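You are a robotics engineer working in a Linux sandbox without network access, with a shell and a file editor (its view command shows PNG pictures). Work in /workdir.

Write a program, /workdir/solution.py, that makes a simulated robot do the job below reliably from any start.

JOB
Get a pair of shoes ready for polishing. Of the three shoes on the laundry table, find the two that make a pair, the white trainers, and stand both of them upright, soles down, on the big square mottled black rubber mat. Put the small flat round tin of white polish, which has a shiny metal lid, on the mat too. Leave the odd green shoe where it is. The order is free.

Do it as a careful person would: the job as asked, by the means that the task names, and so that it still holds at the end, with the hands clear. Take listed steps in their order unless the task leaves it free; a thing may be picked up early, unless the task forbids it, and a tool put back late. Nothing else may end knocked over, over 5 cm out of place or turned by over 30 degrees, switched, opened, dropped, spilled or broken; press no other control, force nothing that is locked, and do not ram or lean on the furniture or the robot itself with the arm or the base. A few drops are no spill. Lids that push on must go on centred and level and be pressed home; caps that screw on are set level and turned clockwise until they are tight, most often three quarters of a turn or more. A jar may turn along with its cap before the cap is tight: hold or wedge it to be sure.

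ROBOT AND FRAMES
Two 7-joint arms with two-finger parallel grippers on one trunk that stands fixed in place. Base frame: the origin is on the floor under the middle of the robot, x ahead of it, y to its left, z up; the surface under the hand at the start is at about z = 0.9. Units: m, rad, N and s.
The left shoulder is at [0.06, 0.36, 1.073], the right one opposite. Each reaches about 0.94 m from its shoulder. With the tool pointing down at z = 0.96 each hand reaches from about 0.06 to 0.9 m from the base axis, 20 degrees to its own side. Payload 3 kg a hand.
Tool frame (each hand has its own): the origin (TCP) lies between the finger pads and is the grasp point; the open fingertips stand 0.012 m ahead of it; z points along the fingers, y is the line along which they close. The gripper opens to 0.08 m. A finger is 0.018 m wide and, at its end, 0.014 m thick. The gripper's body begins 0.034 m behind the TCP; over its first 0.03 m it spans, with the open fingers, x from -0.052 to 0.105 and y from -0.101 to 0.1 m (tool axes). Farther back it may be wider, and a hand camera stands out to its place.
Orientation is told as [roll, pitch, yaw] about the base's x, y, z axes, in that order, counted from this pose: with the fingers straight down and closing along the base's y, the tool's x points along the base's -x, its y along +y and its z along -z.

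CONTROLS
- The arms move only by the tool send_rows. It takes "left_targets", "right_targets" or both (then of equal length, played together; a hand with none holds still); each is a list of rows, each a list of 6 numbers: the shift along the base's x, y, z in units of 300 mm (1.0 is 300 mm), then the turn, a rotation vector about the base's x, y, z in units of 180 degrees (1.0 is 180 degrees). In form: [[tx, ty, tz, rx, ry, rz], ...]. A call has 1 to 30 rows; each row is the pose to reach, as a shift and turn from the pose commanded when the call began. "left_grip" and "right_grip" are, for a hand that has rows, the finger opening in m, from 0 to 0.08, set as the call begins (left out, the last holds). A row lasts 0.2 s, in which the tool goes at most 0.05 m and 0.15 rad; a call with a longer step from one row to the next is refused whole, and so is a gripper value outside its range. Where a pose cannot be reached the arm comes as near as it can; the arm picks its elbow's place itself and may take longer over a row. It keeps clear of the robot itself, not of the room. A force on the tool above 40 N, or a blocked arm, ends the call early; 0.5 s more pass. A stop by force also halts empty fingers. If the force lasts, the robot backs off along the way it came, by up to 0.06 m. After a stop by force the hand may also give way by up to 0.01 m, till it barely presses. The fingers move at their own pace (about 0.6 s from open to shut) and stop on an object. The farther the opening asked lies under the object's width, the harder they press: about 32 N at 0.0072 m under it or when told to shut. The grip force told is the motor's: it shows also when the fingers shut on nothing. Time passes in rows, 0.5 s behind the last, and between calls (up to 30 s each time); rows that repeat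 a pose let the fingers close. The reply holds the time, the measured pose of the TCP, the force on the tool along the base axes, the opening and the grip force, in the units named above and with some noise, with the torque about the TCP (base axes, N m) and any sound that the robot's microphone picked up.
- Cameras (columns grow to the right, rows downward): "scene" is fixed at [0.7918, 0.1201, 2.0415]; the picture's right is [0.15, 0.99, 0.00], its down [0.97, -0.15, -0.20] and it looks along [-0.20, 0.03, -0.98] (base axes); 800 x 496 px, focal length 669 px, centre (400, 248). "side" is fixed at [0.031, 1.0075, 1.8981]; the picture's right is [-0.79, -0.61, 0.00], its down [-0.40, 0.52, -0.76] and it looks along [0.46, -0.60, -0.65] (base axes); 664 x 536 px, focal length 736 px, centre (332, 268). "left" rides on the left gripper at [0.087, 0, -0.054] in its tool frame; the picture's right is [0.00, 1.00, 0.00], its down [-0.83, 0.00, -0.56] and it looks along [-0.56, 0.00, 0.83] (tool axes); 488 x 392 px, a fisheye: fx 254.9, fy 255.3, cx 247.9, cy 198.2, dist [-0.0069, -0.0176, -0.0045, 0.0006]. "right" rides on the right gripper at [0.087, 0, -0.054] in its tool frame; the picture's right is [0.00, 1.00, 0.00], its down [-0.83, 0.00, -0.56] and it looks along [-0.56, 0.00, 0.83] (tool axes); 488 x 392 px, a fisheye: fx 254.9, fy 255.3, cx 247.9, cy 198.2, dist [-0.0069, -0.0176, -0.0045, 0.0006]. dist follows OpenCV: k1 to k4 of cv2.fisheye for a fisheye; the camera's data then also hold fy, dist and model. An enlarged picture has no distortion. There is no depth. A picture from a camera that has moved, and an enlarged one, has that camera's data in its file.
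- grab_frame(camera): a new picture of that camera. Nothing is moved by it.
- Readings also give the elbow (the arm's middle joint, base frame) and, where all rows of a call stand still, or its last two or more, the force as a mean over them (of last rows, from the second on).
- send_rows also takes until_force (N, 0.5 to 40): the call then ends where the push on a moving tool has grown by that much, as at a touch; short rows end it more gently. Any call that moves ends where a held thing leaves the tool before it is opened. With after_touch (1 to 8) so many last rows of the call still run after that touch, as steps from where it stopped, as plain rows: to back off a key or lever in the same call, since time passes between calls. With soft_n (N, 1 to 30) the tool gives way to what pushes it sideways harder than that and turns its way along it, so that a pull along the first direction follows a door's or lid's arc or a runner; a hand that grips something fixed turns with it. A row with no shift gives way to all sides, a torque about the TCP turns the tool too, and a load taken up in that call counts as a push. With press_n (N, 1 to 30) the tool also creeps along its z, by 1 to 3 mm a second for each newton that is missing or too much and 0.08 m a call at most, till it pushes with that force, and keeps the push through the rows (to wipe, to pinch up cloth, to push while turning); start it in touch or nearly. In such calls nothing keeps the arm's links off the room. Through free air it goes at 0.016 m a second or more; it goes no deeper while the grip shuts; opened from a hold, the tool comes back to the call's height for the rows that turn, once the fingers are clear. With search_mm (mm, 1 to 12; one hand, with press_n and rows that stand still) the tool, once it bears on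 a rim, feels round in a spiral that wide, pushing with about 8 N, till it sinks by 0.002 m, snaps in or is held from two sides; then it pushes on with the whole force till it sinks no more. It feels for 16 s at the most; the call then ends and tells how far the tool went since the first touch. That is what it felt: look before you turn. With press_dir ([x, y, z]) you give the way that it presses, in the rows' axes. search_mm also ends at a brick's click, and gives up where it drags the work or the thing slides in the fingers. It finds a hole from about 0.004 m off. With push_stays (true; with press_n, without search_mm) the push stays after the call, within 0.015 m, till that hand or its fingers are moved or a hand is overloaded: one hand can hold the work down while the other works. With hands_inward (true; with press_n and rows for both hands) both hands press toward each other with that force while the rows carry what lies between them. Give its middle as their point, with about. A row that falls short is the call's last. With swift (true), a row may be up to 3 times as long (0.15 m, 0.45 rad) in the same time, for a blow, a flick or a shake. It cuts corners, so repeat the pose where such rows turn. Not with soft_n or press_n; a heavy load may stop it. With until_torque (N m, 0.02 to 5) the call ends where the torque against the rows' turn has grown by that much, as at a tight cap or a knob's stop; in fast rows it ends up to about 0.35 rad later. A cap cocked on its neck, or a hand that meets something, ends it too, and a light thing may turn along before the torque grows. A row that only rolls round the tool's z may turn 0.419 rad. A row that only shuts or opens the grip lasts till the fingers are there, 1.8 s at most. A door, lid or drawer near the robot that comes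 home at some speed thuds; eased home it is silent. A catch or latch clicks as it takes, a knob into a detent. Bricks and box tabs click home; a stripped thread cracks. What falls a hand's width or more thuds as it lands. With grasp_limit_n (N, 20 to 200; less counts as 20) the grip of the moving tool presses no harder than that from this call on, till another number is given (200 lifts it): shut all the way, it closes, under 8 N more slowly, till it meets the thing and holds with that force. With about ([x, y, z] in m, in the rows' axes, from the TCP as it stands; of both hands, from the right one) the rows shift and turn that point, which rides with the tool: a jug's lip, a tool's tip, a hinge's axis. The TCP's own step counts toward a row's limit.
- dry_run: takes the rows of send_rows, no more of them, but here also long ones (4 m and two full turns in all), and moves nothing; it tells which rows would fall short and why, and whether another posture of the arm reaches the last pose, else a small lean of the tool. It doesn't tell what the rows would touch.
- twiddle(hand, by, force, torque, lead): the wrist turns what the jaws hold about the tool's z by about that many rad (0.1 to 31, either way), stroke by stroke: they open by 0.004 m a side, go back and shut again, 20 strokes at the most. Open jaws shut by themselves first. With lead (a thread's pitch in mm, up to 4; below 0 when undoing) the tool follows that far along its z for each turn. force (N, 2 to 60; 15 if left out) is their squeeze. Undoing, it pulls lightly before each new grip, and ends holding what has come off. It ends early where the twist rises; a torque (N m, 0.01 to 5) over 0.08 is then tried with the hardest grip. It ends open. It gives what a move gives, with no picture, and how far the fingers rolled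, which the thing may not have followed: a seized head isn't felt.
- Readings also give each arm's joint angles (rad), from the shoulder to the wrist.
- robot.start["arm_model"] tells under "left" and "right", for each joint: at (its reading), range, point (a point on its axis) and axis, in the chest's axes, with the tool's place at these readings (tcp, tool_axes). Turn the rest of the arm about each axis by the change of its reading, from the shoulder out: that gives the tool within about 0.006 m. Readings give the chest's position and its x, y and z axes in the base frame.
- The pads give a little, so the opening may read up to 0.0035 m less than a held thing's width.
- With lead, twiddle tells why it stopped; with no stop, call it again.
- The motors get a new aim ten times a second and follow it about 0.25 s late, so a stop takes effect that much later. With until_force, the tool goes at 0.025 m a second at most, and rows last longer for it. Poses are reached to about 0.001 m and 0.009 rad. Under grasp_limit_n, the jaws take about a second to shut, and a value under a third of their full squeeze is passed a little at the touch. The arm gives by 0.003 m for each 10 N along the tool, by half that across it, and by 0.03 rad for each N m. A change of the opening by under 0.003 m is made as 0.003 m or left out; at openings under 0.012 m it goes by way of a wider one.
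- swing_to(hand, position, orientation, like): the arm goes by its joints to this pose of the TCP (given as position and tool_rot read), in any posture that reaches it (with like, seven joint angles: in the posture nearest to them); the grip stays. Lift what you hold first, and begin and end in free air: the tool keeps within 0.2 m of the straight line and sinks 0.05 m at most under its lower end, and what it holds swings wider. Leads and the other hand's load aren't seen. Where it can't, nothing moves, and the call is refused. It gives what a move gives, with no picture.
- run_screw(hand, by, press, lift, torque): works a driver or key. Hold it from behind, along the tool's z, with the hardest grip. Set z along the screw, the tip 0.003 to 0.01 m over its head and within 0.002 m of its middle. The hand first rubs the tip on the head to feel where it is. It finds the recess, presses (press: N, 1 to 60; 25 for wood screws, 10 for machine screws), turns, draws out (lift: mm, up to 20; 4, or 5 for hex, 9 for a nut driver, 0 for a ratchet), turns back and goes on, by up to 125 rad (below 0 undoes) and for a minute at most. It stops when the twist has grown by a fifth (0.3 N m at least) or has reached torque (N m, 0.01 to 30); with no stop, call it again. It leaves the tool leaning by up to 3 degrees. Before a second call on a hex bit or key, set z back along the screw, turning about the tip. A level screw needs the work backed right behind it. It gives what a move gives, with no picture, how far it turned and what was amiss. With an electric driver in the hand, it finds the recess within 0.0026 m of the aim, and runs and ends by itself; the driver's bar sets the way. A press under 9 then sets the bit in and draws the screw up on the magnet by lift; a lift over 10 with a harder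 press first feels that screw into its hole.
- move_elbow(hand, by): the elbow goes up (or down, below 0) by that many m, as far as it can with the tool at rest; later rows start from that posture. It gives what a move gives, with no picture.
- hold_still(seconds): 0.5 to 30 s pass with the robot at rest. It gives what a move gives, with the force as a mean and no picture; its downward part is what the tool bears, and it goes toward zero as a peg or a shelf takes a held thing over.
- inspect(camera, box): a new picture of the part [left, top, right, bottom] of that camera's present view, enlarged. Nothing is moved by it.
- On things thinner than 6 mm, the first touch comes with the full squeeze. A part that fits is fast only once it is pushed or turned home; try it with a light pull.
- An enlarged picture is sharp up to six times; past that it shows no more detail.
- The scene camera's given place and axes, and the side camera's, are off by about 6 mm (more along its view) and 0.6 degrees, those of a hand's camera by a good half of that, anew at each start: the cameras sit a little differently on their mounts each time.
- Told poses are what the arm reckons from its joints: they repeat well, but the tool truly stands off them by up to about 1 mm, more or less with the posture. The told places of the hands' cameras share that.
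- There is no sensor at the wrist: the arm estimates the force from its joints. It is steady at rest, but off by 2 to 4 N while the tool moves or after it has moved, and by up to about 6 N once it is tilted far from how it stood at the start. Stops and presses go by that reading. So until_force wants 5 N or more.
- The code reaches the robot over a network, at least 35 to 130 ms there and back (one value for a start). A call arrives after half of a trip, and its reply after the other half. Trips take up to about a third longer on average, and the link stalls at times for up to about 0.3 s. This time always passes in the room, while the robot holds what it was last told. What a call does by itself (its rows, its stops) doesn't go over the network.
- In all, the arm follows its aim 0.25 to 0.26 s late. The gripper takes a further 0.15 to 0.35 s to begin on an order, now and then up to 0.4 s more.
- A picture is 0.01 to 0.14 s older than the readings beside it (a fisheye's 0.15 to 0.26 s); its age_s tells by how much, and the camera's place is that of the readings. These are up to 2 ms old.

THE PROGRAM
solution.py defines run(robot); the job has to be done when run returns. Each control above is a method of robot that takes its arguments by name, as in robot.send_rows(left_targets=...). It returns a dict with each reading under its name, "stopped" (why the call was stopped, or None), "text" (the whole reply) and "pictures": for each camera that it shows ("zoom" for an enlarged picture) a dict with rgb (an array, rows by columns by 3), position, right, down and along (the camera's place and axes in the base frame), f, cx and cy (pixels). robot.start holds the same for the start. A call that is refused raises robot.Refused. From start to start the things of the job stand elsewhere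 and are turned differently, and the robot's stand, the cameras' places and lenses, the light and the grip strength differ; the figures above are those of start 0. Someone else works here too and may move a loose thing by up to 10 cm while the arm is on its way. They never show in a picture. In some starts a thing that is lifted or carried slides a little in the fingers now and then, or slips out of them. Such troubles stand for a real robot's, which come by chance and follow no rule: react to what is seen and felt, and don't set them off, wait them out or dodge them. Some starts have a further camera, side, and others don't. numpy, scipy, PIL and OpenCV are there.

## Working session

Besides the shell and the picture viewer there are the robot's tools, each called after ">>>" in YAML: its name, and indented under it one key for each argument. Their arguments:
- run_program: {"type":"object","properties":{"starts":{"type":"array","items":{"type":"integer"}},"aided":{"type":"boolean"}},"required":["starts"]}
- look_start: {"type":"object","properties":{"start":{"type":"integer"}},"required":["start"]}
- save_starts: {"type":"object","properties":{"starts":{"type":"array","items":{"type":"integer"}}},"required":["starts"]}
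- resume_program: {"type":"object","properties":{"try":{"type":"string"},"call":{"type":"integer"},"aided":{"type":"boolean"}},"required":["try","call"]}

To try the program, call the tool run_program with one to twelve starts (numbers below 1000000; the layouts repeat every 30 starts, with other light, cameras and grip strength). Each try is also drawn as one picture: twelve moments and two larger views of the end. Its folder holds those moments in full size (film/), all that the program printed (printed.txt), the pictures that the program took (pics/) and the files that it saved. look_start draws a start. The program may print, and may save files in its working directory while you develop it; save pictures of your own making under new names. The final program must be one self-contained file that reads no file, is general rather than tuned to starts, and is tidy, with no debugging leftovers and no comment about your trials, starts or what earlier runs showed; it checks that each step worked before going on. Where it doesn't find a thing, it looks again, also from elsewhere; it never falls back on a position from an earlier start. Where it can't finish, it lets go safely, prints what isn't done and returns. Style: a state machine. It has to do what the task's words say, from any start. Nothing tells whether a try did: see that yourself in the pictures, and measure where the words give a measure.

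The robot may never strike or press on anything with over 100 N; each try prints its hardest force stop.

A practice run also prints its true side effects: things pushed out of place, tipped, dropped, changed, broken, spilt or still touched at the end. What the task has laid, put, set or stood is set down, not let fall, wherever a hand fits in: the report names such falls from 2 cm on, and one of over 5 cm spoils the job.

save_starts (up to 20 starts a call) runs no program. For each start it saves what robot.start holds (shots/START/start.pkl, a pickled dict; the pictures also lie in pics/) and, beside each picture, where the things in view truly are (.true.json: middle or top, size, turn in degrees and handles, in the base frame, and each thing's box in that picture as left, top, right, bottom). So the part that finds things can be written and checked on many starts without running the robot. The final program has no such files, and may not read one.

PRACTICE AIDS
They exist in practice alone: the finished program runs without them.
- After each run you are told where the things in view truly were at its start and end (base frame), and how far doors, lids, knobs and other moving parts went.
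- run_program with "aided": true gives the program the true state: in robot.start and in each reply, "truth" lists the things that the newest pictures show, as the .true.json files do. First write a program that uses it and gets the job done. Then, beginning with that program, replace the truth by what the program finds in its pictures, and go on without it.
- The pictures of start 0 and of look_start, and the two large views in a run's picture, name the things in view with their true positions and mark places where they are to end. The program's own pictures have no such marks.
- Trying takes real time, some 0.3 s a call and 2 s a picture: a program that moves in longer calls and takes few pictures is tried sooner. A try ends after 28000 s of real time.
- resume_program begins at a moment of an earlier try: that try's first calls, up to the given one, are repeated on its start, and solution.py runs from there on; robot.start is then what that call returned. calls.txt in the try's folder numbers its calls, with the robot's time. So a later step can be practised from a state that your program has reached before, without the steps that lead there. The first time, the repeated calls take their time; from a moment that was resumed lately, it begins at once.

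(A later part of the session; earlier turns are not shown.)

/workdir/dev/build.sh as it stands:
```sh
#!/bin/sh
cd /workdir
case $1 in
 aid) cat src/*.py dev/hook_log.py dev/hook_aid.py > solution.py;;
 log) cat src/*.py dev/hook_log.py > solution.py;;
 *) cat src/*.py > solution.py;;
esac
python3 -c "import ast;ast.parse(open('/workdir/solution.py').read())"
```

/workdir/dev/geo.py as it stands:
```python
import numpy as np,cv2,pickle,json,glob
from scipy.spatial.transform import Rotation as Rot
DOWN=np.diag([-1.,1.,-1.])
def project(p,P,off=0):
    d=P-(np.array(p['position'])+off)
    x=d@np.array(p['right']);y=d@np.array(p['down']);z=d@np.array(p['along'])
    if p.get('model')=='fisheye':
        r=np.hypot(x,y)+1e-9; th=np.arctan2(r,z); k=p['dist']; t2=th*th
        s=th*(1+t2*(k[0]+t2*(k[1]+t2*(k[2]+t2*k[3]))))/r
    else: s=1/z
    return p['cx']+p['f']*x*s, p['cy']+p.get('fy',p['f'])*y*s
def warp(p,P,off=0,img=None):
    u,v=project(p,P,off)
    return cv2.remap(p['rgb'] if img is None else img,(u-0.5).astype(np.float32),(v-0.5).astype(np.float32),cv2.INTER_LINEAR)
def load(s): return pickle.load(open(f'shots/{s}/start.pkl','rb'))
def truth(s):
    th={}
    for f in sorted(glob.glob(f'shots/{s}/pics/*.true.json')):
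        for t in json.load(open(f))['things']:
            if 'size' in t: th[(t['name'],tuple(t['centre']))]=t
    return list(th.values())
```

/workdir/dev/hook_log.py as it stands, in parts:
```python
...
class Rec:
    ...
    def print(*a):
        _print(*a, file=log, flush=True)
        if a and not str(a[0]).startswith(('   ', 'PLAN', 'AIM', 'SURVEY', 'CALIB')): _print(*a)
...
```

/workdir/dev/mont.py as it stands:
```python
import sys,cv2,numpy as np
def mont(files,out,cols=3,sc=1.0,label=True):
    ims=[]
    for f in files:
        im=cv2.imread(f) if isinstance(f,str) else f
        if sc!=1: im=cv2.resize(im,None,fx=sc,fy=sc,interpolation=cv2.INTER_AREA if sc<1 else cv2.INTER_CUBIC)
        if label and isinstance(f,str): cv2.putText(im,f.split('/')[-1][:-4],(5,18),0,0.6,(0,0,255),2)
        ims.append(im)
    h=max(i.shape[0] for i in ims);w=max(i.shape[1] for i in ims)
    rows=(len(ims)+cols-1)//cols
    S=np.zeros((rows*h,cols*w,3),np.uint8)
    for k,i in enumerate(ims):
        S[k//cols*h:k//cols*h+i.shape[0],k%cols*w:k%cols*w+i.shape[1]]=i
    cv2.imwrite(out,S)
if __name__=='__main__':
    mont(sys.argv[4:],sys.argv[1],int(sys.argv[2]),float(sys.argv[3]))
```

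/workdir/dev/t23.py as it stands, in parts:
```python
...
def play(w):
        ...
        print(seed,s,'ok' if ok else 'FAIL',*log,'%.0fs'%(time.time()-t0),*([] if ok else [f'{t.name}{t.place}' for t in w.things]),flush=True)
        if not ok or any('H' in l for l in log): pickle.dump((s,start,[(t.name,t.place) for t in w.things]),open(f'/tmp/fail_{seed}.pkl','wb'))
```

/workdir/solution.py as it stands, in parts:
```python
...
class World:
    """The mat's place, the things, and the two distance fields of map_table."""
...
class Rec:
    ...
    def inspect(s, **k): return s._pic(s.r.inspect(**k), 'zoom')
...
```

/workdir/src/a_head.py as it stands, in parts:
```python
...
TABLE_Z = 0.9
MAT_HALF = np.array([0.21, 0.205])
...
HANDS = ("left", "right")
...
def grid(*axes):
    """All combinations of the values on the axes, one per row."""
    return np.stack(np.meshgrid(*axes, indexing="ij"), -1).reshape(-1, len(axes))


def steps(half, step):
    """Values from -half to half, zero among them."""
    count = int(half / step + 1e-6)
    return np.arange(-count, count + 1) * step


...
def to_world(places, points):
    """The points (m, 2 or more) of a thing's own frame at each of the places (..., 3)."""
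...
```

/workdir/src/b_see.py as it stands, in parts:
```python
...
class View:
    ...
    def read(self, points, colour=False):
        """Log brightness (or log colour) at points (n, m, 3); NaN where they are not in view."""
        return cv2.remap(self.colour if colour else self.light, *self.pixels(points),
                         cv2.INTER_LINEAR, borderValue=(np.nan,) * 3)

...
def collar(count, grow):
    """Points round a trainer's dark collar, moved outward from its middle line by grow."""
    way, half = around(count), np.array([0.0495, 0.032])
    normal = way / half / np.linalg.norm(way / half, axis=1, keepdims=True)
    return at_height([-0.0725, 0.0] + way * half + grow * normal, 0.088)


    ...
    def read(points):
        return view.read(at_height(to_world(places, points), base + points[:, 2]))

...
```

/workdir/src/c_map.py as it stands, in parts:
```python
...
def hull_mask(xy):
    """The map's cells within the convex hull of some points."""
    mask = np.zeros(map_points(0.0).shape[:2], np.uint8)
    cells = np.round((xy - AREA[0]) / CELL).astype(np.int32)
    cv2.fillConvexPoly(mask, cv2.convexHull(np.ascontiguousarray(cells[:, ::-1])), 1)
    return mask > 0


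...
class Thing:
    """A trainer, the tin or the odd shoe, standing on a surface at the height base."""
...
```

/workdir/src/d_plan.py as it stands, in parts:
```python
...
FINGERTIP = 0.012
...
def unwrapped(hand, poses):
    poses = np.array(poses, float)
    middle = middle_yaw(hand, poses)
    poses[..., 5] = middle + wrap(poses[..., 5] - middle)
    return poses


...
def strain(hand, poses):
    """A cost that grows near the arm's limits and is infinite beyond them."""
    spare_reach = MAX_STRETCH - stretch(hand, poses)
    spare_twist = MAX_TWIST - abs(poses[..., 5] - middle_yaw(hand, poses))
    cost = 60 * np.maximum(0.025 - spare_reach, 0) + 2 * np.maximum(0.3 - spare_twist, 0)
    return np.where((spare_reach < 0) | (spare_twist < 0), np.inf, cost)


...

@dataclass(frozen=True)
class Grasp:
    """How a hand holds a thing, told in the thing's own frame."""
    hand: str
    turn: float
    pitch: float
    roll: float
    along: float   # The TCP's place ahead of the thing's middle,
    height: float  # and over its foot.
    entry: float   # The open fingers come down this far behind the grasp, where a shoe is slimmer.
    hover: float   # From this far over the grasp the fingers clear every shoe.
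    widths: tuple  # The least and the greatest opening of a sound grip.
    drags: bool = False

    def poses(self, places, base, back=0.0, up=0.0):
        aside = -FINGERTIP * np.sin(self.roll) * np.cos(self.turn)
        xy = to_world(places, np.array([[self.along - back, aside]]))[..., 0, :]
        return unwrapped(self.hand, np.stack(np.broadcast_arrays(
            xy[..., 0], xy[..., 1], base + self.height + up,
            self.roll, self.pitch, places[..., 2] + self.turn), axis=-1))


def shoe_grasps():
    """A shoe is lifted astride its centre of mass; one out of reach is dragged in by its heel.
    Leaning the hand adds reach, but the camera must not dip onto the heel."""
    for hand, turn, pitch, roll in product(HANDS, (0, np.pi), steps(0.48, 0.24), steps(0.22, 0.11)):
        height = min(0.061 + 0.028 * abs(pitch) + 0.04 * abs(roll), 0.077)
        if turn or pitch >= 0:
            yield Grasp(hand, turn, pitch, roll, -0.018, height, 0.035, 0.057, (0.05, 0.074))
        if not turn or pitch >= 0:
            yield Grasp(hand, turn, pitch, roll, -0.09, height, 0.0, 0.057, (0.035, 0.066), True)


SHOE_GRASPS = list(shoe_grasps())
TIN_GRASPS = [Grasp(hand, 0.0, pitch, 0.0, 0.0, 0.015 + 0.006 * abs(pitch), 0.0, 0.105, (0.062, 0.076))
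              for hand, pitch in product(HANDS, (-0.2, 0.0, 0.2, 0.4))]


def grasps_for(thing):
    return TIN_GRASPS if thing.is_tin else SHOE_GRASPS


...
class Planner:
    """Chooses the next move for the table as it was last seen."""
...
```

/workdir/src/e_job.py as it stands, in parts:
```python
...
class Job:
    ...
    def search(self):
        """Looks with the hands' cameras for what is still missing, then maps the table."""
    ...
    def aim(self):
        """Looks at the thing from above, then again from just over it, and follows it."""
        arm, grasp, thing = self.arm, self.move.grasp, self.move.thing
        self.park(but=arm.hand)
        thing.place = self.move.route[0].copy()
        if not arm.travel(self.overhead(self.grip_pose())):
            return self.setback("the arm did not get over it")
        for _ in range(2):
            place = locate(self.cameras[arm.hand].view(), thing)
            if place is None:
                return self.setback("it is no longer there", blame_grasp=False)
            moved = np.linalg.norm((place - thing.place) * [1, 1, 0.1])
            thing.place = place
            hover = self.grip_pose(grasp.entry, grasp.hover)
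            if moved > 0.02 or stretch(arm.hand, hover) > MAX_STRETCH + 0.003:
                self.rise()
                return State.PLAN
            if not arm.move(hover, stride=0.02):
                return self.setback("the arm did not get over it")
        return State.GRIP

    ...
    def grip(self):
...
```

```bash
cd /workdir/dev; cat data.py recs.py 2>/dev/null | head -80; ls /tmp/fail_* /tmp/worlds.pkl; grep -h FAIL /tmp/p0.txt /tmp/p1.txt | cut -c1-250; ls
```

```text
from recs import *
from geo import load
def aided_runs(): return [r for r in sorted(glob.glob('/workdir/runs/*')) if glob.glob(r+'/rec_*') and pickle.load(open(sorted(glob.glob(r+'/rec_*'))[0],'rb'))['truth'] is not None]
def start_pic(run,h):
    import json
    p=json.load(open(f'{run}/pics/000_{h}.json')); p['rgb']=cv2.imread(f'{run}/pics/000_{h}.png')[:,:,::-1].copy(); return p
def mounts(run):
    cache=run+'/mount0.pkl'
    if not os.path.exists(cache):
        S=load(int(run.split('start')[1]))
        pickle.dump({h:camera_mount_error(S['pictures'][h],np.r_[S[h+'_position'],S[h+'_tool_rot']])[0] for h in HANDS},open(cache,'wb'))
    return pickle.load(open(cache,'rb'))
def closeups(runs=None,zmax=1.15):
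    out=[]
    for run in runs or aided_runs():
        M=mounts(run)
        for d in recs(run,['left','right']):
            h=d['name']; d['pose']=np.r_[d['last'][h+'_position'],d['last'][h+'_tool_rot']]
            d['mount']=M[h]; d['run']=run[14:]
            if d['pose'][2]>zmax: continue
            n,p,z,tilt=min([t for t in d['T'] if t[0] in('tin','trainer')],key=lambda t:np.hypot(*(t[1][:2]-d['pose'][:2])))
            d.update(kind=n,place=p,base=z,tilt=tilt)
            if np.hypot(*(p[:2]-d['pose'][:2]))<0.12: out.append(d)
    return out
def view_of(d):
    v=View(d['pic'],tool_axes(d['pose'])@d['mount'])
    for part in HAND_PARTS: v.hide(to_base(d['pose'],part))
    return v
import sys,glob,pickle,os; sys.path.insert(0,'/workdir/dev')
from mont import mont
exec(''.join(open(f).read() for f in sorted(glob.glob('/workdir/src/*.py'))))
np.set_printoptions(precision=3,suppress=True,linewidth=200)
N={'trainer':'trainer','white polish tin':'tin','garden clog':'odd shoe','rubber mat':'mat'}
def recs(run,names=None):
    R=sorted(glob.glob(f'{run}/rec_*.pkl')); P=[p for p in sorted(glob.glob(f'{run}/pics/*.png')) if not os.path.basename(p).startswith('000')]
    if len(R)!=len(P): print('MISMATCH',run,len(R),len(P))
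    for r,p in zip(R,P):
        d=pickle.load(open(r,'rb'))
        if names and d['name'] not in names: continue
        assert d['name'] in p,(r,p)
        d['file']=p; d['pic']['rgb']=cv2.imread(p)[:,:,::-1].copy()
        d['T']=[(N[t['name']],np.r_[t['centre'][:2],np.radians(t['yaw'])],t['foot_top_z'][0],t['tilt']) for t in d['truth'] or [] if t['name'] in N and 'size' in t]
        yield d
def overlay(v,tb,cl,label=''):
    im=np.clip(np.exp(np.nan_to_num(v.read(map_points(.9),True)))-16,0,255).astype(np.uint8)[:,:,::-1].copy()
    im[cl<0]=im[cl<0]//2+np.uint8([0,0,127]); im[abs(tb)<0.005]=(255,0,0)
    im=np.ascontiguousarray(im[::-1,::-1]); cv2.putText(im,label,(5,25),0,0.6,(0,255,255),2); return im
/tmp/fail_10.pkl
/tmp/fail_108.pkl
/tmp/fail_125.pkl
/tmp/fail_135.pkl
/tmp/fail_139.pkl
/tmp/fail_141.pkl
/tmp/fail_148.pkl
/tmp/fail_156.pkl
/tmp/fail_168.pkl
/tmp/fail_188.pkl
/tmp/fail_190.pkl
/tmp/fail_28.pkl
/tmp/fail_30.pkl
/tmp/fail_48.pkl
/tmp/fail_51.pkl
/tmp/fail_68.pkl
/tmp/fail_88.pkl
/tmp/fail_93.pkl
/tmp/worlds.pkl
10 10 FAIL trr2 til1 7s tin[ 0.59  -0.138  3.665] trainer[ 0.69  -0.398  3.142] trainer[ 0.875  0.073 -1.895] odd shoe[ 0.633  0.452 -2.023]
30 10 FAIL trr2 til1 10s tin[ 0.59  -0.138  5.236] trainer[ 0.69  -0.398  0.   ] trainer[ 0.913  0.109 -1.97 ] odd shoe[0.63  0.446 0.502]
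51 11 FAIL trr4 til1 9s tin[ 0.592 -0.022  3.403] trainer[ 0.692 -0.282  0.   ] trainer[0.919 0.263 2.055] odd shoe[ 0.814  0.539 -3.382]
93 13 FAIL trr1 til1 12s tin[ 0.534 -0.1    4.485] trainer[ 0.643 -0.356  0.035] trainer[0.874 0.166 2.843] odd shoe[0.862 0.406 2.242]
135 15 FAIL trr2 til1 15s tin[ 0.59  -0.13   0.785] trainer[ 0.69  -0.39  -3.142] trainer[0.858 0.067 3.03 ] odd shoe[ 0.629  0.525 -3.411]
139 19 FAIL trr1 trl4 7s tin[0.771 0.45  0.436] trainer[ 0.69  -0.281 -0.   ] trainer[ 0.67  -0.151 -3.142] odd shoe[0.856 0.496 1.652]
141 1 FAIL trr2 til1 9s tin[ 0.594 -0.092  5.812] trainer[ 0.708 -0.347  0.052] trainer[0.903 0.185 1.175] odd shoe[0.943 0.499 0.64 ]
156 16 FAIL trl5 til1 7s tin[ 0.546 -0.03   6.039] trainer[ 0.61  -0.269  0.017] trainer[ 0.919  0.195 -2.095] odd shoe[0.789 0.441 1.968]
190 10 FAIL trr1 til0 8s tin[ 0.59  -0.138  0.262] trainer[ 0.69  -0.398 -0.   ] trainer[ 0.857  0.105 -1.844] odd shoe[ 0.599  0.462 -1.083]
base.py
build.sh
data.py
geo.py
hook_aid.py
hook_log.py
m.png
m2.png
mont.py
offs.pkl
recs.py
s1.png
s2.png
sheet.py
sum.py
t1.py
t10.py
t11.py
t12.py
t13.py
t14.py
t15.py
t16.py
t17.py
t18.py
t19.py
t2.py
t20.py
t21.py
t22.py
t23.py
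t3.py
t4.py
t5.py
t6.py
t7.py
t8.py
t9.py
```

View /workdir/runs/013_start46/pics/039_scene.png

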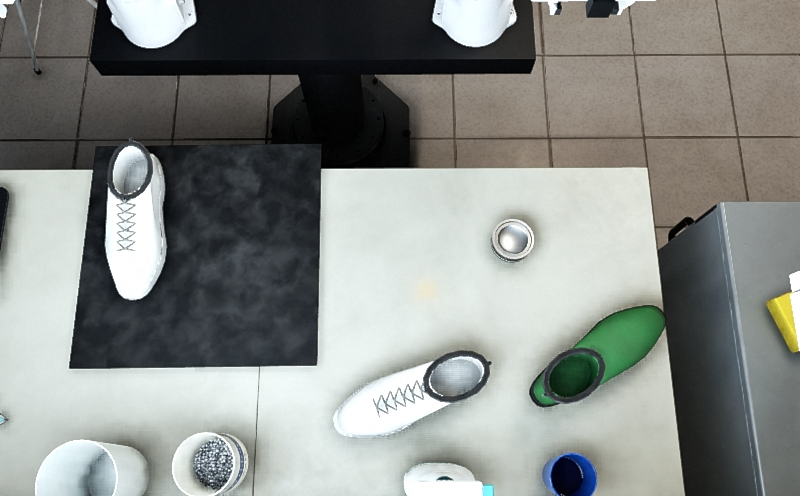

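```bash
cd /workdir/dev; cat > t24.py <<'E'
from data import *
W=pickle.load(open('/tmp/worlds.pkl','rb'))
for s,(mat,th,tb,cl) in W.items(): print(s,mat,*[f'{n}{np.r_[p[:2],np.degrees(p[2])].round(2)}' for n,p in sorted(th,key=lambda t:t[0])])
ims=[]
for seed in (10,30,51,93,135,139,141,156,190):
    s,start,end=pickle.load(open(f'/tmp/fail_{seed}.pkl','rb')); mat,th,tb,cl=W[s]
    im=np.full((*tb.shape,3),200,np.uint8); im[tb>0]=120; im[cl<0]=(0,0,160)
    im[hull_mask(to_world(mat,grid([-1,1],[-1,1])*MAT_HALF))]=40
    for n,p in end:
        t=Thing(n,p); im[hull_mask(to_world(p,t.outline))]={'tin':(255,128,0),'trainer':(255,255,255),'odd shoe':(0,160,0)}[n]
        if n=='trainer': im[hull_mask(to_world(p,collar(16,0)))]=(90,90,90)
    im=np.ascontiguousarray(im[:,:]); cv2.putText(im,f'{seed}/{s}',(5,25),0,0.6,(0,255,255),2); ims.append(im)
cv2.imwrite('m.png',np.vstack([np.hstack(ims[i:i+3]) for i in (0,3,6)]))
E
OMP_NUM_THREADS=1 python3 t24.py
```

```text
0 [ 0.672 -0.182  0.   ] odd shoe[  0.66   0.58 177.  ] tin[ 0.59  0.48 -3.  ] trainer[  0.56   0.21 111.  ] trainer[   0.75    0.34 -102.  ]
1 [ 0.701 -0.222  0.052] odd shoe[0.94 0.52 0.  ] tin[ 0.75  0.52 90.  ] trainer[ 0.62  0.18 90.  ] trainer[ 0.78  0.21 67.  ]
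2 [ 0.69  -0.239  0.   ] odd shoe[   0.71    0.57 -168.  ] tin[ 0.53  0.42 16.  ] trainer[ 0.57  0.17 90.  ] trainer[0.84 0.2  1.  ]
3 [ 0.683 -0.192  0.279] odd shoe[  0.82   0.53 162.  ] tin[  0.54   0.6  131.  ] trainer[ 0.57  0.26 99.  ] trainer[ 0.84  0.24 -5.  ]
4 [ 0.69  -0.243  0.   ] odd shoe[   0.94    0.55 -156.  ] tin[  0.56   0.52 -51.  ] trainer[   0.63    0.06 -175.  ] trainer[  0.76   0.31 134.  ]
5 [ 0.69  -0.275  0.   ] odd shoe[  0.81   0.34 178.  ] tin[ 0.74  0.48 42.  ] trainer[ 0.57  0.14 90.  ] trainer[0.79 0.1  1.  ]
6 [ 0.649 -0.38   0.   ] odd shoe[0.9 0.4 3. ] tin[  0.53   0.41 107.  ] trainer[ 0.55  0.   80.  ] trainer[  0.81   0.06 -12.  ]
7 [ 0.699 -0.124  0.175] odd shoe[  0.83   0.55 135.  ] tin[  0.55   0.51 -18.  ] trainer[ 0.59  0.28 90.  ] trainer[ 0.8   0.26 47.  ]
8 [ 0.69  -0.175  0.   ] odd shoe[ 0.64  0.56 93.  ] tin[  0.53   0.66 171.  ] trainer[  0.61   0.18 102.  ] trainer[   0.78    0.37 -106.  ]
9 [ 0.668 -0.184 -0.122] odd shoe[  0.8    0.53 -13.  ] tin[ 0.52  0.55 51.  ] trainer[ 0.6   0.28 91.  ] trainer[ 0.86  0.28 34.  ]
10 [ 0.69  -0.273  0.   ] odd shoe[  0.57   0.42 -53.  ] tin[ 0.68  0.16 16.  ] trainer[ 0.57  0.14 90.  ] trainer[   0.82    0.1  -104.  ]
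11 [ 0.692 -0.157  0.   ] odd shoe[   0.83    0.56 -160.  ] tin[  0.64   0.45 -89.  ] trainer[  0.57   0.21 108.  ] trainer[ 0.78  0.25 66.  ]
12 [ 0.695 -0.262  0.087] odd shoe[   0.64    0.56 -175.  ] tin[   0.6    0.4 -108. ] trainer[   0.56    0.17 -110.  ] trainer[   0.8     0.35 -144.  ]
13 [ 0.639 -0.231  0.035] odd shoe[  0.85   0.44 117.  ] tin[  0.53   0.41 -28.  ] trainer[ 0.56  0.18 85.  ] trainer[  0.78   0.15 165.  ]
14 [ 0.666 -0.23   0.   ] odd shoe[  0.78   0.41 164.  ] tin[  0.56   0.47 -17.  ] trainer[ 0.55  0.18 90.  ] trainer[   0.69    0.16 -108.  ]
15 [ 0.69  -0.265  0.   ] odd shoe[   0.6     0.54 -159.  ] tin[  0.7    0.36 158.  ] trainer[  0.56   0.17 -90.  ] trainer[  0.74   0.11 122.  ]
16 [ 0.648 -0.163  0.017] odd shoe[  0.84   0.52 123.  ] tin[ 0.63  0.39 79.  ] trainer[ 0.67  0.2  58.  ] trainer[  0.9    0.21 -70.  ]
17 [ 0.658 -0.18   0.   ] odd shoe[ 0.91  0.58 -8.  ] tin[ 0.58  0.54 37.  ] trainer[ 0.54  0.23 90.  ] trainer[ 0.69  0.34 92.  ]
18 [ 0.65  -0.094 -0.017] odd shoe[   0.77    0.57 -169.  ] tin[   0.52    0.55 -103.  ] trainer[ 0.62  0.3  91.  ] trainer[  0.79   0.33 109.  ]
19 [ 0.69  -0.156  0.   ] odd shoe[  0.82   0.55 127.  ] tin[0.69 0.3  9.  ] trainer[ 0.57  0.2  85.  ] trainer[   0.8     0.18 -175.  ]
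```

View /workdir/dev/m.png

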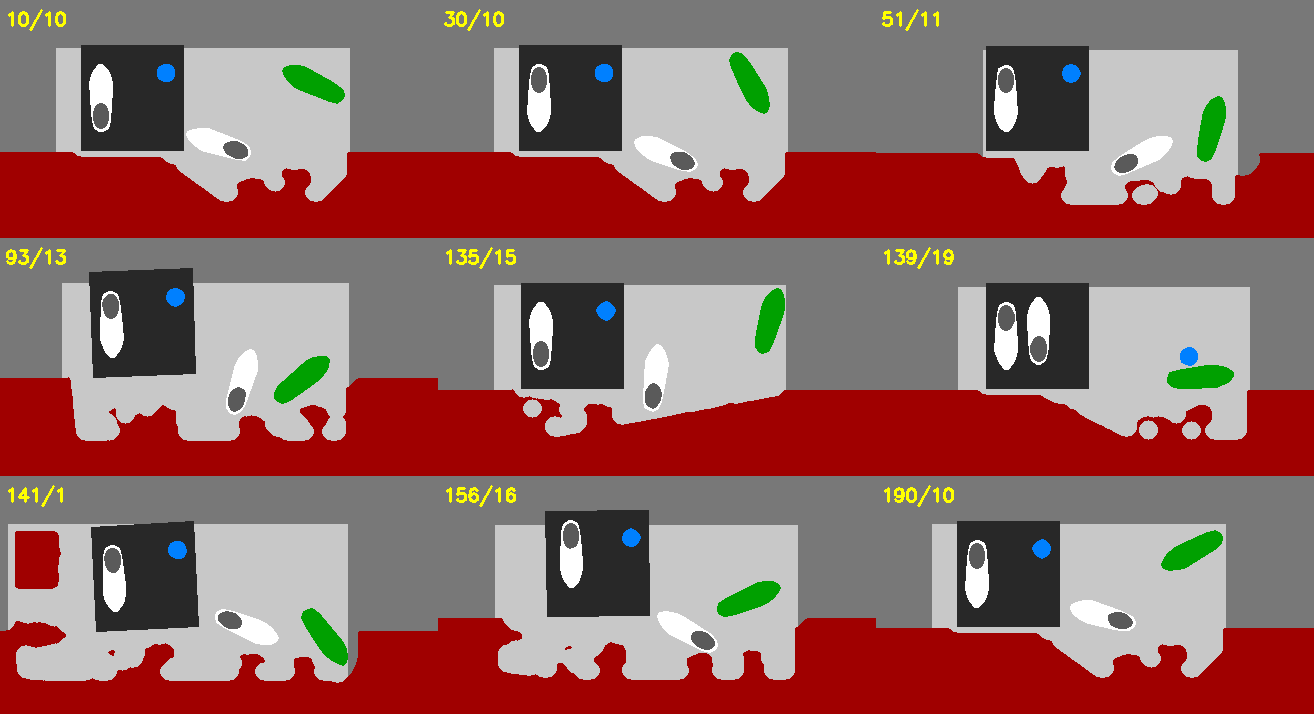

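```bash
cd /workdir; cat > dev/t25.py <<'E'
import glob,re,collections
D=collections.defaultdict(list)
for run in sorted(glob.glob('/workdir/runs/01[123]*')):
    key=None
    for l in open(run+'/log.txt'):
        if l.startswith('PLAN') and 'cost' in l:
            w=l.split(); key=(w[1],w[4],w[6],w[8].lstrip('-'),w[10]); sc=[]
        elif l.startswith('   locate') and key and int(l.split()[2][1:])<300: sc.append(float(re.search(r'\] (-?[\d.]+)',l).group(1)))
        elif l.startswith('AIM'):
            if len(sc)==2: D[key].append(tuple(sc))
            key=None
for k in sorted(D): print(k,len(D[k]),'high',min(a for a,b in D[k]),'low',sorted(b for a,b in D[k])[:4])
E
python3 dev/t25.py; grep -l "drag True" runs/*/log.txt; cat > dev/t26.py <<'E'
from data import *
def reach(grasps):
    out=[]
    for y in (0.0,0.1,0.2,0.35):
        row=[]
        for h in np.radians(np.arange(-180,180,20)):
            P=grid(np.arange(0.7,1.1,0.005),[y],[h]); ok=np.zeros(len(P),bool)
            for g in grasps:
                ok|=np.isfinite(strain(g.hand,g.poses(P,TABLE_Z,g.entry,g.hover)))&np.isfinite(strain(g.hand,g.poses(P,TABLE_Z,0,g.hover)))
            row.append(P[ok,0].max())
        out.append(row)
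    return (np.array(out)*100).round().astype(int)
print(np.arange(-180,180,20))
L=[g for g in SHOE_GRASPS if not g.drags]
print('lift\n',reach(L)); print('heel\n',reach(SHOE_GRASPS))
toe=[Grasp(h,0,p,r,0.1,0.03,0,0.1,(0,1),True) for h in HANDS for p in (0.48,0.72) for r in (-0.11,0,0.11)]
wall=[Grasp(h,t,p,0,-0.122,0.078,0,0.05,(0,1),True) for h in HANDS for p in (0.48,0.72) for t in (-np.pi/2,np.pi/2)]
print('toe\n',reach(SHOE_GRASPS+toe)); print('wall\n',reach(SHOE_GRASPS+wall)); print('both\n',reach(SHOE_GRASPS+wall+toe)); print('no heel\n',reach(L+wall+toe))
E
cd dev; OMP_NUM_THREADS=1 python3 t26.py
```

```text
('tin', '0', '-0.20', '0.00', 'False') 12 high 0.61 low [0.67, 0.75, 0.75, 0.8]
('tin', '0', '0.00', '0.00', 'False') 22 high 0.67 low [0.73, 0.75, 0.76, 0.76]
('tin', '0', '0.20', '0.00', 'False') 4 high 0.72 low [0.75, 0.79, 0.85, 0.88]
('trainer', '0', '-0.48', '0.11', 'True') 39 high 1.1 low [0.16, 0.16, 0.16, 0.17]
('trainer', '0', '0.00', '0.00', 'False') 19 high 1.31 low [0.74, 1.11, 1.2, 1.22]
('trainer', '0', '0.00', '0.11', 'False') 8 high 1.54 low [1.36, 1.38, 1.43, 1.43]
('trainer', '0', '0.24', '0.00', 'False') 4 high 1.6 low [1.56, 1.59, 1.62, 1.66]
('trainer', '0', '0.48', '0.11', 'False') 1 high 1.63 low [1.7]
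('trainer', '3', '-0.24', '0.00', 'False') 4 high 1.17 low [0.52, 0.98, 1.01, 1.19]
('trainer', '3', '-0.24', '0.11', 'False') 3 high 1.25 low [1.08, 1.19, 1.26]
('trainer', '3', '-0.24', '0.22', 'False') 1 high 1.3 low [1.17]
('trainer', '3', '-0.48', '0.00', 'False') 1 high 1.02 low [0.96]
('trainer', '3', '0.00', '0.00', 'False') 6 high 1.01 low [1.17, 1.21, 1.23, 1.25]
('trainer', '3', '0.00', '0.11', 'False') 2 high 1.36 low [1.38, 1.44]
('trainer', '3', '0.00', '0.22', 'False') 1 high 1.35 low [1.37]
('trainer', '3', '0.24', '0.00', 'False') 1 high 1.43 low [1.45]
('trainer', '3', '0.24', '0.11', 'False') 3 high 1.49 low [1.52, 1.52, 1.54]
('trainer', '3', '0.48', '0.00', 'False') 5 high 1.38 low [1.43, 1.46, 1.5, 1.53]
('trainer', '3', '0.48', '0.11', 'False') 1 high 1.48 low [1.51]
runs/008_start16/log.txt
runs/013_start46/log.txt
[-180 -160 -140 -120 -100  -80  -60  -40  -20    0   20   40   60   80  100  120  140  160]
lift
 [[82 82 82 82 84 82 81 86 88 89 88 86 81 82 84 82 82 82]
 [85 86 87 86 86 85 85 83 92 92 92 90 87 86 86 86 85 84]
 [87 89 89 89 88 88 88 87 95 95 95 93 91 88 89 89 88 87]
 [89 90 90 91 90 91 89 89 88 96 96 96 94 91 90 91 90 89]]
heel
 [[ 82  82  82  82  84  90  94  96  96  96  96  96  94  90  84  82  82  82]
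 [ 85  86  87  86  86  92  97  99  99 100  98  94  90  87  86  86  85  84]
 [ 87  89  89  89  88  93  98 101 102 102 101  98  92  88  89  89  88  87]
 [ 89  90  90  91  90  91  97 101 103 103 103 101  97  91  90  91  90  89]]
toe
 [[100 101  87  82  84  90  94  96  96  96  96  96  94  90  84  82  87 101]
 [104 100  95  86  86  92  97  99  99 100  98  94  90  87  86  86  85 104]
 [106 104  99  91  88  93  98 101 102 102 101  98  92  88  89  89  88 106]
 [107 106 103  96  90  91  97 101 103 103 103 101  97  91  90  91  90  89]]
wall
 [[ 82  82  82  87  92  95  96  96  96  96  96  96  96  95  92  87  82  82]
 [ 85  86  87  86  94  98  99  99  99 100  98  94  96  91  88  86  85  84]
 [ 87  89  89  89  95  99 101 101 102 102 101  98  99  95  89  89  88  87]
 [ 89  90  90  91  90  99 102 103 103 103 103 101  97  98  94  91  90  89]]
both
 [[100 101  87  87  92  95  96  96  96  96  96  96  96  95  92  87  87 101]
 [104 100  95  86  94  98  99  99  99 100  98  94  96  91  88  86  85 104]
 [106 104  99  91  95  99 101 101 102 102 101  98  99  95  89  89  88 106]
 [107 106 103  96  90  99 102 103 103 103 103 101  97  98  94  91  90  89]]
no heel
 [[100 101  87  87  92  95  96  93  90  89  90  93  96  95  92  87  87 101]
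 [104 100  95  86  94  98  99  98  93  92  92  90  96  91  88  86  85 104]
 [106 104  99  91  95  99 101 101  97  97  95  93  99  95  89  89  88 106]
 [107 106 103  96  90  99 102 103 101  96  96  96  94  98  94  91  90  89]]
```

```bash
cd /workdir/dev; cat >> t26.py <<'E'
toe=[Grasp(h,t,p,r,0.1,0.03,0,0.1,(0,1),True) for h in HANDS for t,p in ((0,0.48),(0,0.24),(np.pi,-0.24),(np.pi,-0.4)) for r in steps(.22,.11)]
print('toe2\n',reach(SHOE_GRASPS+wall+toe))
toe=[Grasp(h,t,p,r,0.1,0.03,0,0.1,(0,1),True) for h in HANDS for t,p in ((0,0.48),(np.pi,-0.24)) for r in steps(.22,.11)]
print('toe3\n',reach(SHOE_GRASPS+wall+toe))
wall=[Grasp(h,t+d,p,0,-0.122,0.078,0,0.05,(0,1),True) for h in HANDS for p in (0.48,0.72) for t in (-np.pi/2,np.pi/2) for d in (-0.4,0,0.4)]
print('toe3 skew wall\n',reach(SHOE_GRASPS+wall+toe))
wall=[Grasp(h,t,p,0,-0.122,0.078,0,0.05,(0,1),True) for h in HANDS for p in (0.6,) for t in (-np.pi/2,np.pi/2)]
print('toe3 wall .6\n',reach(SHOE_GRASPS+wall+toe))
E
OMP_NUM_THREADS=1 python3 t26.py | tail -20; python3 - <<'E'
import json
print(open('/workdir/shots/16/pics/000_scene.true.json').read()[:1500])
E
```

```text
toe2
 [[ 97  97  96  94  92  95  96  96  96  96  96  96  96  95  92  94  96  97]
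 [101  99  94  90  94  98  99  99  99 100  98  94  96  91  92  96  99 100]
 [103 102  98  92  95  99 101 101 102 102 101  98  99  95  92  97 101 103]
 [104 104 102  97  91  99 102 103 103 103 103 101  97  98  94  97 101 103]]
toe3
 [[ 97  97  93  92  92  95  96  96  96  96  96  96  96  95  92  92  93  97]
 [101  99  94  88  94  98  99  99  99 100  98  94  96  91  91  94  96 100]
 [103 102  98  92  95  99 101 101 102 102 101  98  99  95  92  96  98 103]
 [104 104 102  97  91  99 102 103 103 103 103 101  97  98  94  95  99 100]]
toe3 skew wall
 [[ 97  97  93  92  92  96  99  98  96  96  96  98  99  96  92  92  93  97]
 [101  99  94  90  94  98 102 102  99 100  98 100  96  93  91  94  96 100]
 [103 102  98  92  95  99 103 105 103 102 101 103  99  95  92  96  98 103]
 [104 104 102  97  94  99 103 106 105 103 103 101 103  98  94  95  99 100]]
toe3 wall .6
 [[ 97  97  93  92  90  94  95  96  96  96  96  96  95  94  90  92  93  97]
 [101  99  94  88  93  96  98  99  99 100  98  94  94  89  91  94  96 100]
 [103 102  98  92  93  98 100 101 102 102 101  98  98  93  92  96  98 103]
 [104 104 102  97  91  97 100 102 103 103 103 101  97  97  92  95  99 100]]
{"time_s": 0.0, "things": [{"name": "white polish tin", "centre": [0.634, 0.389, 0.912], "size": [0.072, 0.068, 0.025], "yaw": 79.0, "tilt": 0, "foot_top_z": [0.9, 0.925], "box": [279, 286, 324, 330]}, {"name": "rubber mat", "centre": [0.648, -0.163, 0.904], "size": [0.42, 0.41, 0.008], "yaw": 91.0, "tilt": 0, "foot_top_z": [0.9, 0.908], "box": [477, 131, 746, 394]}, {"name": "trainer", "centre": [0.669, 0.199, 0.945], "size": [0.265, 0.089, 0.09], "yaw": 58.0, "tilt": 0, "foot_top_z": [0.9, 0.99], "box": [335, 232, 484, 314]}, {"name": "trainer", "centre": [0.903, 0.209, 0.945], "size": [0.265, 0.089, 0.09], "yaw": -70.0, "tilt":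 0, "foot_top_z": [0.9, 0.99], "box": [313, 102, 454, 188]}, {"name": "garden clog", "centre": [0.838, 0.523, 0.945], "size": [0.265, 0.089, 0.09], "yaw": 123.0, "tilt": 0, "foot_top_z": [0.9, 0.99], "box": [146, 140, 277, 258]}, {"name": "kitchen scale", "centre": [0.638, -0.6, 0.909], "size": [0.17, 0.22, 0.018], "yaw": -90.0, "tilt": 0, "foot_top_z": [0.9, 0.918]}]}
```

```bash
cd /workdir; cp -r src /tmp/src_v13; python3 - <<'E'
import re
p='src/d_plan.py'; s=open(p).read()
old=s[s.index('@dataclass(frozen=True)\nclass Grasp'):s.index('def grasps_for')]
new='''@dataclass(frozen=True)
class Grasp:
    """How a hand holds a thing, told in the thing's own frame."""
    hand: str
    turn: float
    pitch: float
    roll: float
    along: float   # The TCP's place ahead of the thing's middle,
    height: float  # and over its foot.
    widths: tuple  # The least and the greatest opening of a sound grip.
    entry: float = 0.0  # The open fingers come down this far behind the grasp, where a shoe is slimmer.
    drags: bool = False

    @property
    def hover(self):
        """From this far over the grasp the fingers clear every shoe."""
        return max(0.12 - self.height, 0.057)

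    def poses(self, places, base, back=0.0, up=0.0):
        aside = -FINGERTIP * (np.sin(self.roll) * np.cos(self.turn) + 0.8 * np.sin(self.pitch) * np.sin(self.turn))
        xy = to_world(places, np.array([[self.along - back, aside]]))[..., 0, :]
        return unwrapped(self.hand, np.stack(np.broadcast_arrays(
            xy[..., 0], xy[..., 1], base + self.height + up,
            self.roll, self.pitch, places[..., 2] + self.turn), axis=-1))


def shoe_grasps(hand):
    """A shoe is lifted astride its centre of mass. One that is out of reach is first dragged in by
    its heel, its toe or the back of its collar. Leaning the hand adds reach, but the camera must
    not dip onto the shoe."""
    for turn, pitch, roll in product((0, np.pi), steps(0.48, 0.24), steps(0.22, 0.11)):
        height = min(0.061 + 0.028 * abs(pitch) + 0.04 * abs(roll), 0.077)
        if turn or pitch >= 0:
            yield Grasp(hand, turn, pitch, roll, -0.018, height, (0.05, 0.074), entry=0.035)
        if not turn or pitch >= 0:
            yield Grasp(hand, turn, pitch, roll, -0.09, height, (0.035, 0.066), drags=True)
    for (turn, pitch), roll in product(((0, 0.48), (np.pi, -0.24)), steps(0.22, 0.11)):
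        yield Grasp(hand, turn, pitch, roll, 0.1, 0.033, (0.03, 0.076), drags=True)
    for turn in (-np.pi / 2, np.pi / 2):
        yield Grasp(hand, turn, 0.6, 0.0, -0.122, 0.081, (0.002, 0.025), drags=True)


SHOE_GRASPS = [grasp for hand in HANDS for grasp in shoe_grasps(hand)]
TIN_GRASPS = [Grasp(hand, 0.0, pitch, 0.0, 0.0, 0.015 + 0.006 * abs(pitch), (0.062, 0.076))
              for hand, pitch in product(HANDS, (-0.2, 0.0, 0.2, 0.4, 0.6))]


'''
s=s.replace(old,new); open(p,'w').write(s)
p='src/e_job.py'; s=open(p).read()
s=s.replace('''        """Looks at the thing from above, then again from just over it, and follows it."""''','''        """Looks at the thing from above and follows it. A lift, which has less play than a drag,
        takes a second look from just over the thing."""''')
s=s.replace("        for _ in range(2):\n            place = locate","        for _ in range(1 if grasp.drags else 2):\n            place = locate")
open(p,'w').write(s)
E
cat > dev/hook_force.py <<'E'

_hold = Planner.hold_cost
def _forced(self, thing, grasp, places, back=0.0):
    cost = _hold(self, thing, grasp, places, back)
    if not thing.is_tin:
        if grasp.drags and not FAMILY(grasp): cost = cost + np.inf
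        if not grasp.drags: cost = np.where(places[:, 0] > XMAX, np.inf, cost)
    return cost
Planner.hold_cost = _forced
E
dev/build.sh log; cat dev/hook_force.py >> solution.py; cat >> solution.py <<'E'
XMAX = 0.73
FAMILY = lambda g: g.along > 0
E
cat > dev/t27.py <<'E'
from data import *
exec(open('/workdir/solution.py').read().split('_hold = ')[1].join(['_hold = ','']))
from t23 import play as _p
import inspect; exec(inspect.getsource(_p))
W=pickle.load(open('/tmp/worlds.pkl','rb'))
for s in map(int,sys.argv[1:]):
    w=World(); w.mat,th,w.table,w.clutter=W[s]; w.things=[Thing(n,p) for n,p in th]; print(s,play(w),flush=True)
E
cd dev; OMP_NUM_THREADS=1 python3 t27.py 13 19 12 4 0 18 15
```

```text
13 (True, ['trr3', 'trlDR14', 'trr2', 'til1'])
19 (True, ['trr3', 'trlDR15', 'trr3', 'til1'])
12 (True, ['trr2', 'trlDR15', 'trr2', 'til2'])
4 (True, ['trr1', 'trlDR14', 'trr2', 'til1'])
0 (True, ['trr1', 'trlDR15', 'trr3', 'til3'])
18 (True, ['trl3', 'trlDR18', 'trl3', 'til2'])
15 (True, ['trr3', 'trlDR14', 'trr2', 'til1'])
```

>>> run_program:
  starts: [13,19,12,4,18]
  aided: true

```text
start 13: the program ran to its end; ended at 871 s after 503 calls; force stops 0; side effects: none; picture: runs/014_start13/film.png
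truly, at the start (base frame, m): white polish tin middle [0.526, 0.41, 0.912], turned -28.0 degrees; rubber mat middle [0.639, -0.231, 0.904], turned -88.0 degrees; trainer middle [0.555, 0.185, 0.945], turned 85.0 degrees; trainer middle [0.78, 0.152, 0.945], turned 165.0 degrees; garden clog middle [0.847, 0.442, 0.945], turned 117.0 degrees
truly, at the end (base frame, m): white polish tin middle [0.526, 0.41, 0.912], turned -28.0 degrees; rubber mat middle [0.639, -0.231, 0.904], turned -88.0 degrees; trainer middle [0.645, -0.357, 0.953], turned 1.0 degrees; trainer middle [0.78, 0.152, 0.945], turned 165.0 degrees; garden clog middle [0.847, 0.442, 0.945], turned 117.0 degrees; kitchen scale tare button middle [0.552, -0.705, 0.919], slid to -0.0 (shut 0.0, open 0.002); kitchen scale middle [0.638, -0.65, 0.909], turned -90.0 degrees
truly, parts that move: kitchen scale tare button slides from 0 (shut) to 2 (open) mm: -0 at the start, -0 to -0 on the way, -0 at the end; iron heat dial turns from 0 (shut) to 270 (open) degrees: 0 at the start, 0 to 0 on the way, 0 at the end
trainer: it is no longer there
trainer: it is no longer there
trainer: it is no longer there
trainer: it is no longer there
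trainer: it is no longer there
trainer: it is no longer there
trainer: it is no longer there
trainer: it is no longer there
trainer: it is no longer there
trainer: it is no longer there
trainer: it is no longer there
trainer: it is no longer there
trainer: it is no longer there
trainer: it is no longer there
trainer: it is no longer there
trainer: it is no longer there
trainer: it is no longer there
trainer: it is no longer there
trainer: it is no longer there
trainer: it is no longer there
trainer: it is no longer there
trainer: it is no longer there
trainer: it is no longer there
trainer: it is no longer there
trainer: it is no longer there
trainer: it is no longer there
trainer: it is no longer there
trainer: it is no longer there
trainer: it is no longer there
trainer: it is no longer there
trainer: it is no longer there
trainer: it is no longer there
trainer: it is no longer there
trainer: it is no longer there
trainer: it is no longer there
trainer: it is no longer there
trainer: it is no longer there
trainer: it is no longer there
trainer: it is no longer there
Not seen on the mat: trainer, tin.

start 19: the program ran to its end; ended at 810 s after 506 calls; force stops 0; side effects: none; picture: runs/014_start19/film.png
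truly, at the start (base frame, m): white polish tin middle [0.687, 0.297, 0.912], turned 9.0 degrees; rubber mat middle [0.69, -0.156, 0.904], turned 0.0 degrees; trainer middle [0.575, 0.199, 0.945], turned 85.0 degrees; trainer middle [0.799, 0.185, 0.945], turned -175.0 degrees; garden clog middle [0.816, 0.547, 0.945], turned 127.0 degrees; kitchen scale middle [0.638, -0.55, 0.909], turned -90.0 degrees
truly, at the end (base frame, m): white polish tin middle [0.687, 0.297, 0.912], turned 9.0 degrees; rubber mat middle [0.69, -0.156, 0.904], turned 0.0 degrees; trainer middle [0.688, -0.279, 0.953], turned 0.0 degrees; trainer middle [0.799, 0.185, 0.945], turned -175.0 degrees; garden clog middle [0.816, 0.547, 0.945], turned 127.0 degrees; kitchen scale tare button middle [0.552, -0.605, 0.919], slid to -0.0 (shut 0.0, open 0.002); kitchen scale middle [0.638, -0.55, 0.909], turned -90.0 degrees
truly, parts that move: kitchen scale tare button slides from 0 (shut) to 2 (open) mm: -0 at the start, -0 to -0 on the way, -0 at the end; iron heat dial turns from 0 (shut) to 270 (open) degrees: 0 at the start, 0 to 0 on the way, 0 at the end
trainer: it is no longer there
trainer: it is no longer there
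trainer: it is no longer there
trainer: it is no longer there
trainer: it is no longer there
trainer: it is no longer there
trainer: it is no longer there
trainer: it is no longer there
trainer: it is no longer there
trainer: it is no longer there
trainer: it is no longer there
trainer: it is no longer there
trainer: it is no longer there
trainer: it is no longer there
trainer: it is no longer there
trainer: it is no longer there
trainer: it is no longer there
trainer: it is no longer there
trainer: it is no longer there
trainer: it is no longer there
trainer: it is no longer there
trainer: it is no longer there
trainer: it is no longer there
trainer: it is no longer there
trainer: it is no longer there
trainer: it is no longer there
trainer: it is no longer there
trainer: it is no longer there
trainer: it is no longer there
trainer: it is no longer there
trainer: it is no longer there
trainer: it is no longer there
trainer: it is no longer there
trainer: it is no longer there
trainer: it is no longer there
trainer: it is no longer there
trainer: it is no longer there
trainer: it is no longer there
trainer: it is no longer there
Not seen on the mat: trainer, tin.

start 12: the program ran to its end; ended at 679 s after 345 calls; force stops 0; side effects: none; picture: runs/014_start12/film.png
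truly, at the start (base frame, m): white polish tin middle [0.602, 0.404, 0.912], turned -108.0 degrees; rubber mat middle [0.695, -0.262, 0.904], turned 5.0 degrees; trainer middle [0.562, 0.173, 0.945], turned -110.0 degrees; trainer middle [0.801, 0.353, 0.945], turned -144.0 degrees; garden clog middle [0.644, 0.56, 0.945], turned -175.0 degrees
truly, at the end (base frame, m): white polish tin middle [0.602, 0.404, 0.912], turned -108.0 degrees; rubber mat middle [0.695, -0.262, 0.904], turned 5.0 degrees; trainer middle [0.7, -0.389, 0.953], turned -178.0 degrees; trainer middle [0.834, 0.327, 0.945], turned -135.0 degrees; garden clog middle [0.644, 0.56, 0.945], turned -175.0 degrees; kitchen scale tare button middle [0.552, -0.705, 0.919], slid to -0.0 (shut 0.0, open 0.002); kitchen scale middle [0.638, -0.65, 0.909], turned -90.0 degrees
truly, parts that move: kitchen scale tare button slides from 0 (shut) to 2 (open) mm: -0 at the start, -0 to -0 on the way, -0 at the end; spray bottle trigger turns from 0 (shut) to 20 (open) degrees: -0 at the start, -0 to -0 on the way, -0 at the end; iron heat dial turns from 0 (shut) to 270 (open) degrees: 0 at the start, 0 to 0 on the way, 0 at the end
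trainer: it is no longer there
trainer: it slipped out of the fingers
trainer: it slipped out of the fingers
trainer: it slipped out of the fingers
trainer: it slipped out of the fingers
trainer: it slipped out of the fingers
trainer: it slipped out of the fingers
trainer: it slipped out of the fingers
trainer: it slipped out of the fingers
trainer: it slipped out of the fingers
trainer: it slipped out of the fingers
trainer: it slipped out of the fingers
trainer: it slipped out of the fingers
trainer: it slipped out of the fingers
trainer: it slipped out of the fingers
trainer: it slipped out of the fingers
trainer: it slipped out of the fingers
trainer: it slipped out of the fingers
Not seen on the mat: trainer, tin.

start 4: the program ran to its end; ended at 230 s after 128 calls; force stops 0; side effects: none; picture: runs/014_start4/film.png
truly, at the start (base frame, m): white polish tin middle [0.562, 0.518, 0.912], turned -51.0 degrees; rubber mat middle [0.69, -0.243, 0.904], turned 0.0 degrees; trainer middle [0.628, 0.056, 0.945], turned -175.0 degrees; trainer middle [0.764, 0.306, 0.945], turned 134.0 degrees; garden clog middle [0.935, 0.551, 0.945], turned -156.0 degrees
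truly, at the end (base frame, m): white polish tin middle [0.592, -0.111, 0.92], turned -50.0 degrees; rubber mat middle [0.69, -0.243, 0.904], turned 0.0 degrees; trainer middle [0.693, -0.37, 0.953], turned -180.0 degrees; trainer middle [0.692, -0.239, 0.953], turned -179.0 degrees; garden clog middle [0.935, 0.551, 0.945], turned -156.0 degrees; kitchen scale tare button middle [0.552, -0.655, 0.919], slid to -0.0 (shut 0.0, open 0.002); kitchen scale middle [0.638, -0.6, 0.909], turned -90.0 degrees
truly, parts that move: kitchen scale tare button slides from 0 (shut) to 2 (open) mm: -0 at the start, -0 to -0 on the way, -0 at the end; iron heat dial turns from 0 (shut) to 270 (open) degrees: 0 at the start, 0 to 0 on the way, 0 at the end
trainer: it is no longer there
trainer: it is no longer there
Both trainers and the tin are on the mat.

start 18: the program ran to its end; ended at 897 s after 522 calls; force stops 0; side effects: none; picture: runs/014_start18/film.png
truly, at the start (base frame, m): white polish tin middle [0.519, 0.553, 0.912], turned -103.0 degrees; rubber mat middle [0.65, -0.094, 0.904], turned -1.0 degrees; trainer middle [0.616, 0.3, 0.945], turned 91.0 degrees; trainer middle [0.79, 0.332, 0.945], turned 109.0 degrees; garden clog middle [0.769, 0.568, 0.945], turned -169.0 degrees; softener salt tub middle [1.008, -0.1, 0.96], turned 0.0 degrees; measuring beaker middle [0.998, -0.234, 0.975], turned 0.0 degrees
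truly, at the end (base frame, m): white polish tin middle [0.519, 0.553, 0.912], turned -103.0 degrees; rubber mat middle [0.65, -0.094, 0.904], turned -1.0 degrees; trainer middle [0.608, -0.2, 0.953], turned -2.0 degrees; trainer middle [0.775, 0.274, 0.945], turned 114.0 degrees; garden clog middle [0.769, 0.568, 0.945], turned -169.0 degrees; kitchen scale tare button middle [0.552, -0.655, 0.919], slid to -0.0 (shut 0.0, open 0.002); kitchen scale middle [0.638, -0.6, 0.909], turned -90.0 degrees
truly, parts that move: kitchen scale tare button slides from 0 (shut) to 2 (open) mm: -0 at the start, -0 to -0 on the way, -0 at the end; spray bottle trigger turns from 0 (shut) to 20 (open) degrees: -0 at the start, -0 to -0 on the way, -0 at the end
trainer: it slipped out of the fingers
trainer: it slipped out of the fingers
trainer: it is no longer there
trainer: it is no longer there
trainer: it is no longer there
trainer: it is no longer there
trainer: it is no longer there
trainer: it is no longer there
trainer: it is no longer there
trainer: it is no longer there
trainer: it is no longer there
trainer: it is no longer there
trainer: it is no longer there
trainer: it is no longer there
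trainer: it is no longer there
trainer: it is no longer there
trainer: it is no longer there
trainer: it is no longer there
trainer: it is no longer there
trainer: it is no longer there
trainer: it is no longer there
trainer: it is no longer there
trainer: it is no longer there
trainer: it is no longer there
trainer: it is no longer there
trainer: it is no longer there
trainer: it is no longer there
trainer: it is no longer there
trainer: it is no longer there
trainer: it is no longer there
trainer: it is no longer there
trainer: it is no longer there
trainer: it is no longer there
trainer: it is no longer there
trainer: it is no longer there
trainer: it is no longer there
trainer: it is no longer there
trainer: it is no longer there
trainer: it is no longer there
Not seen on the mat: trainer, tin.
```

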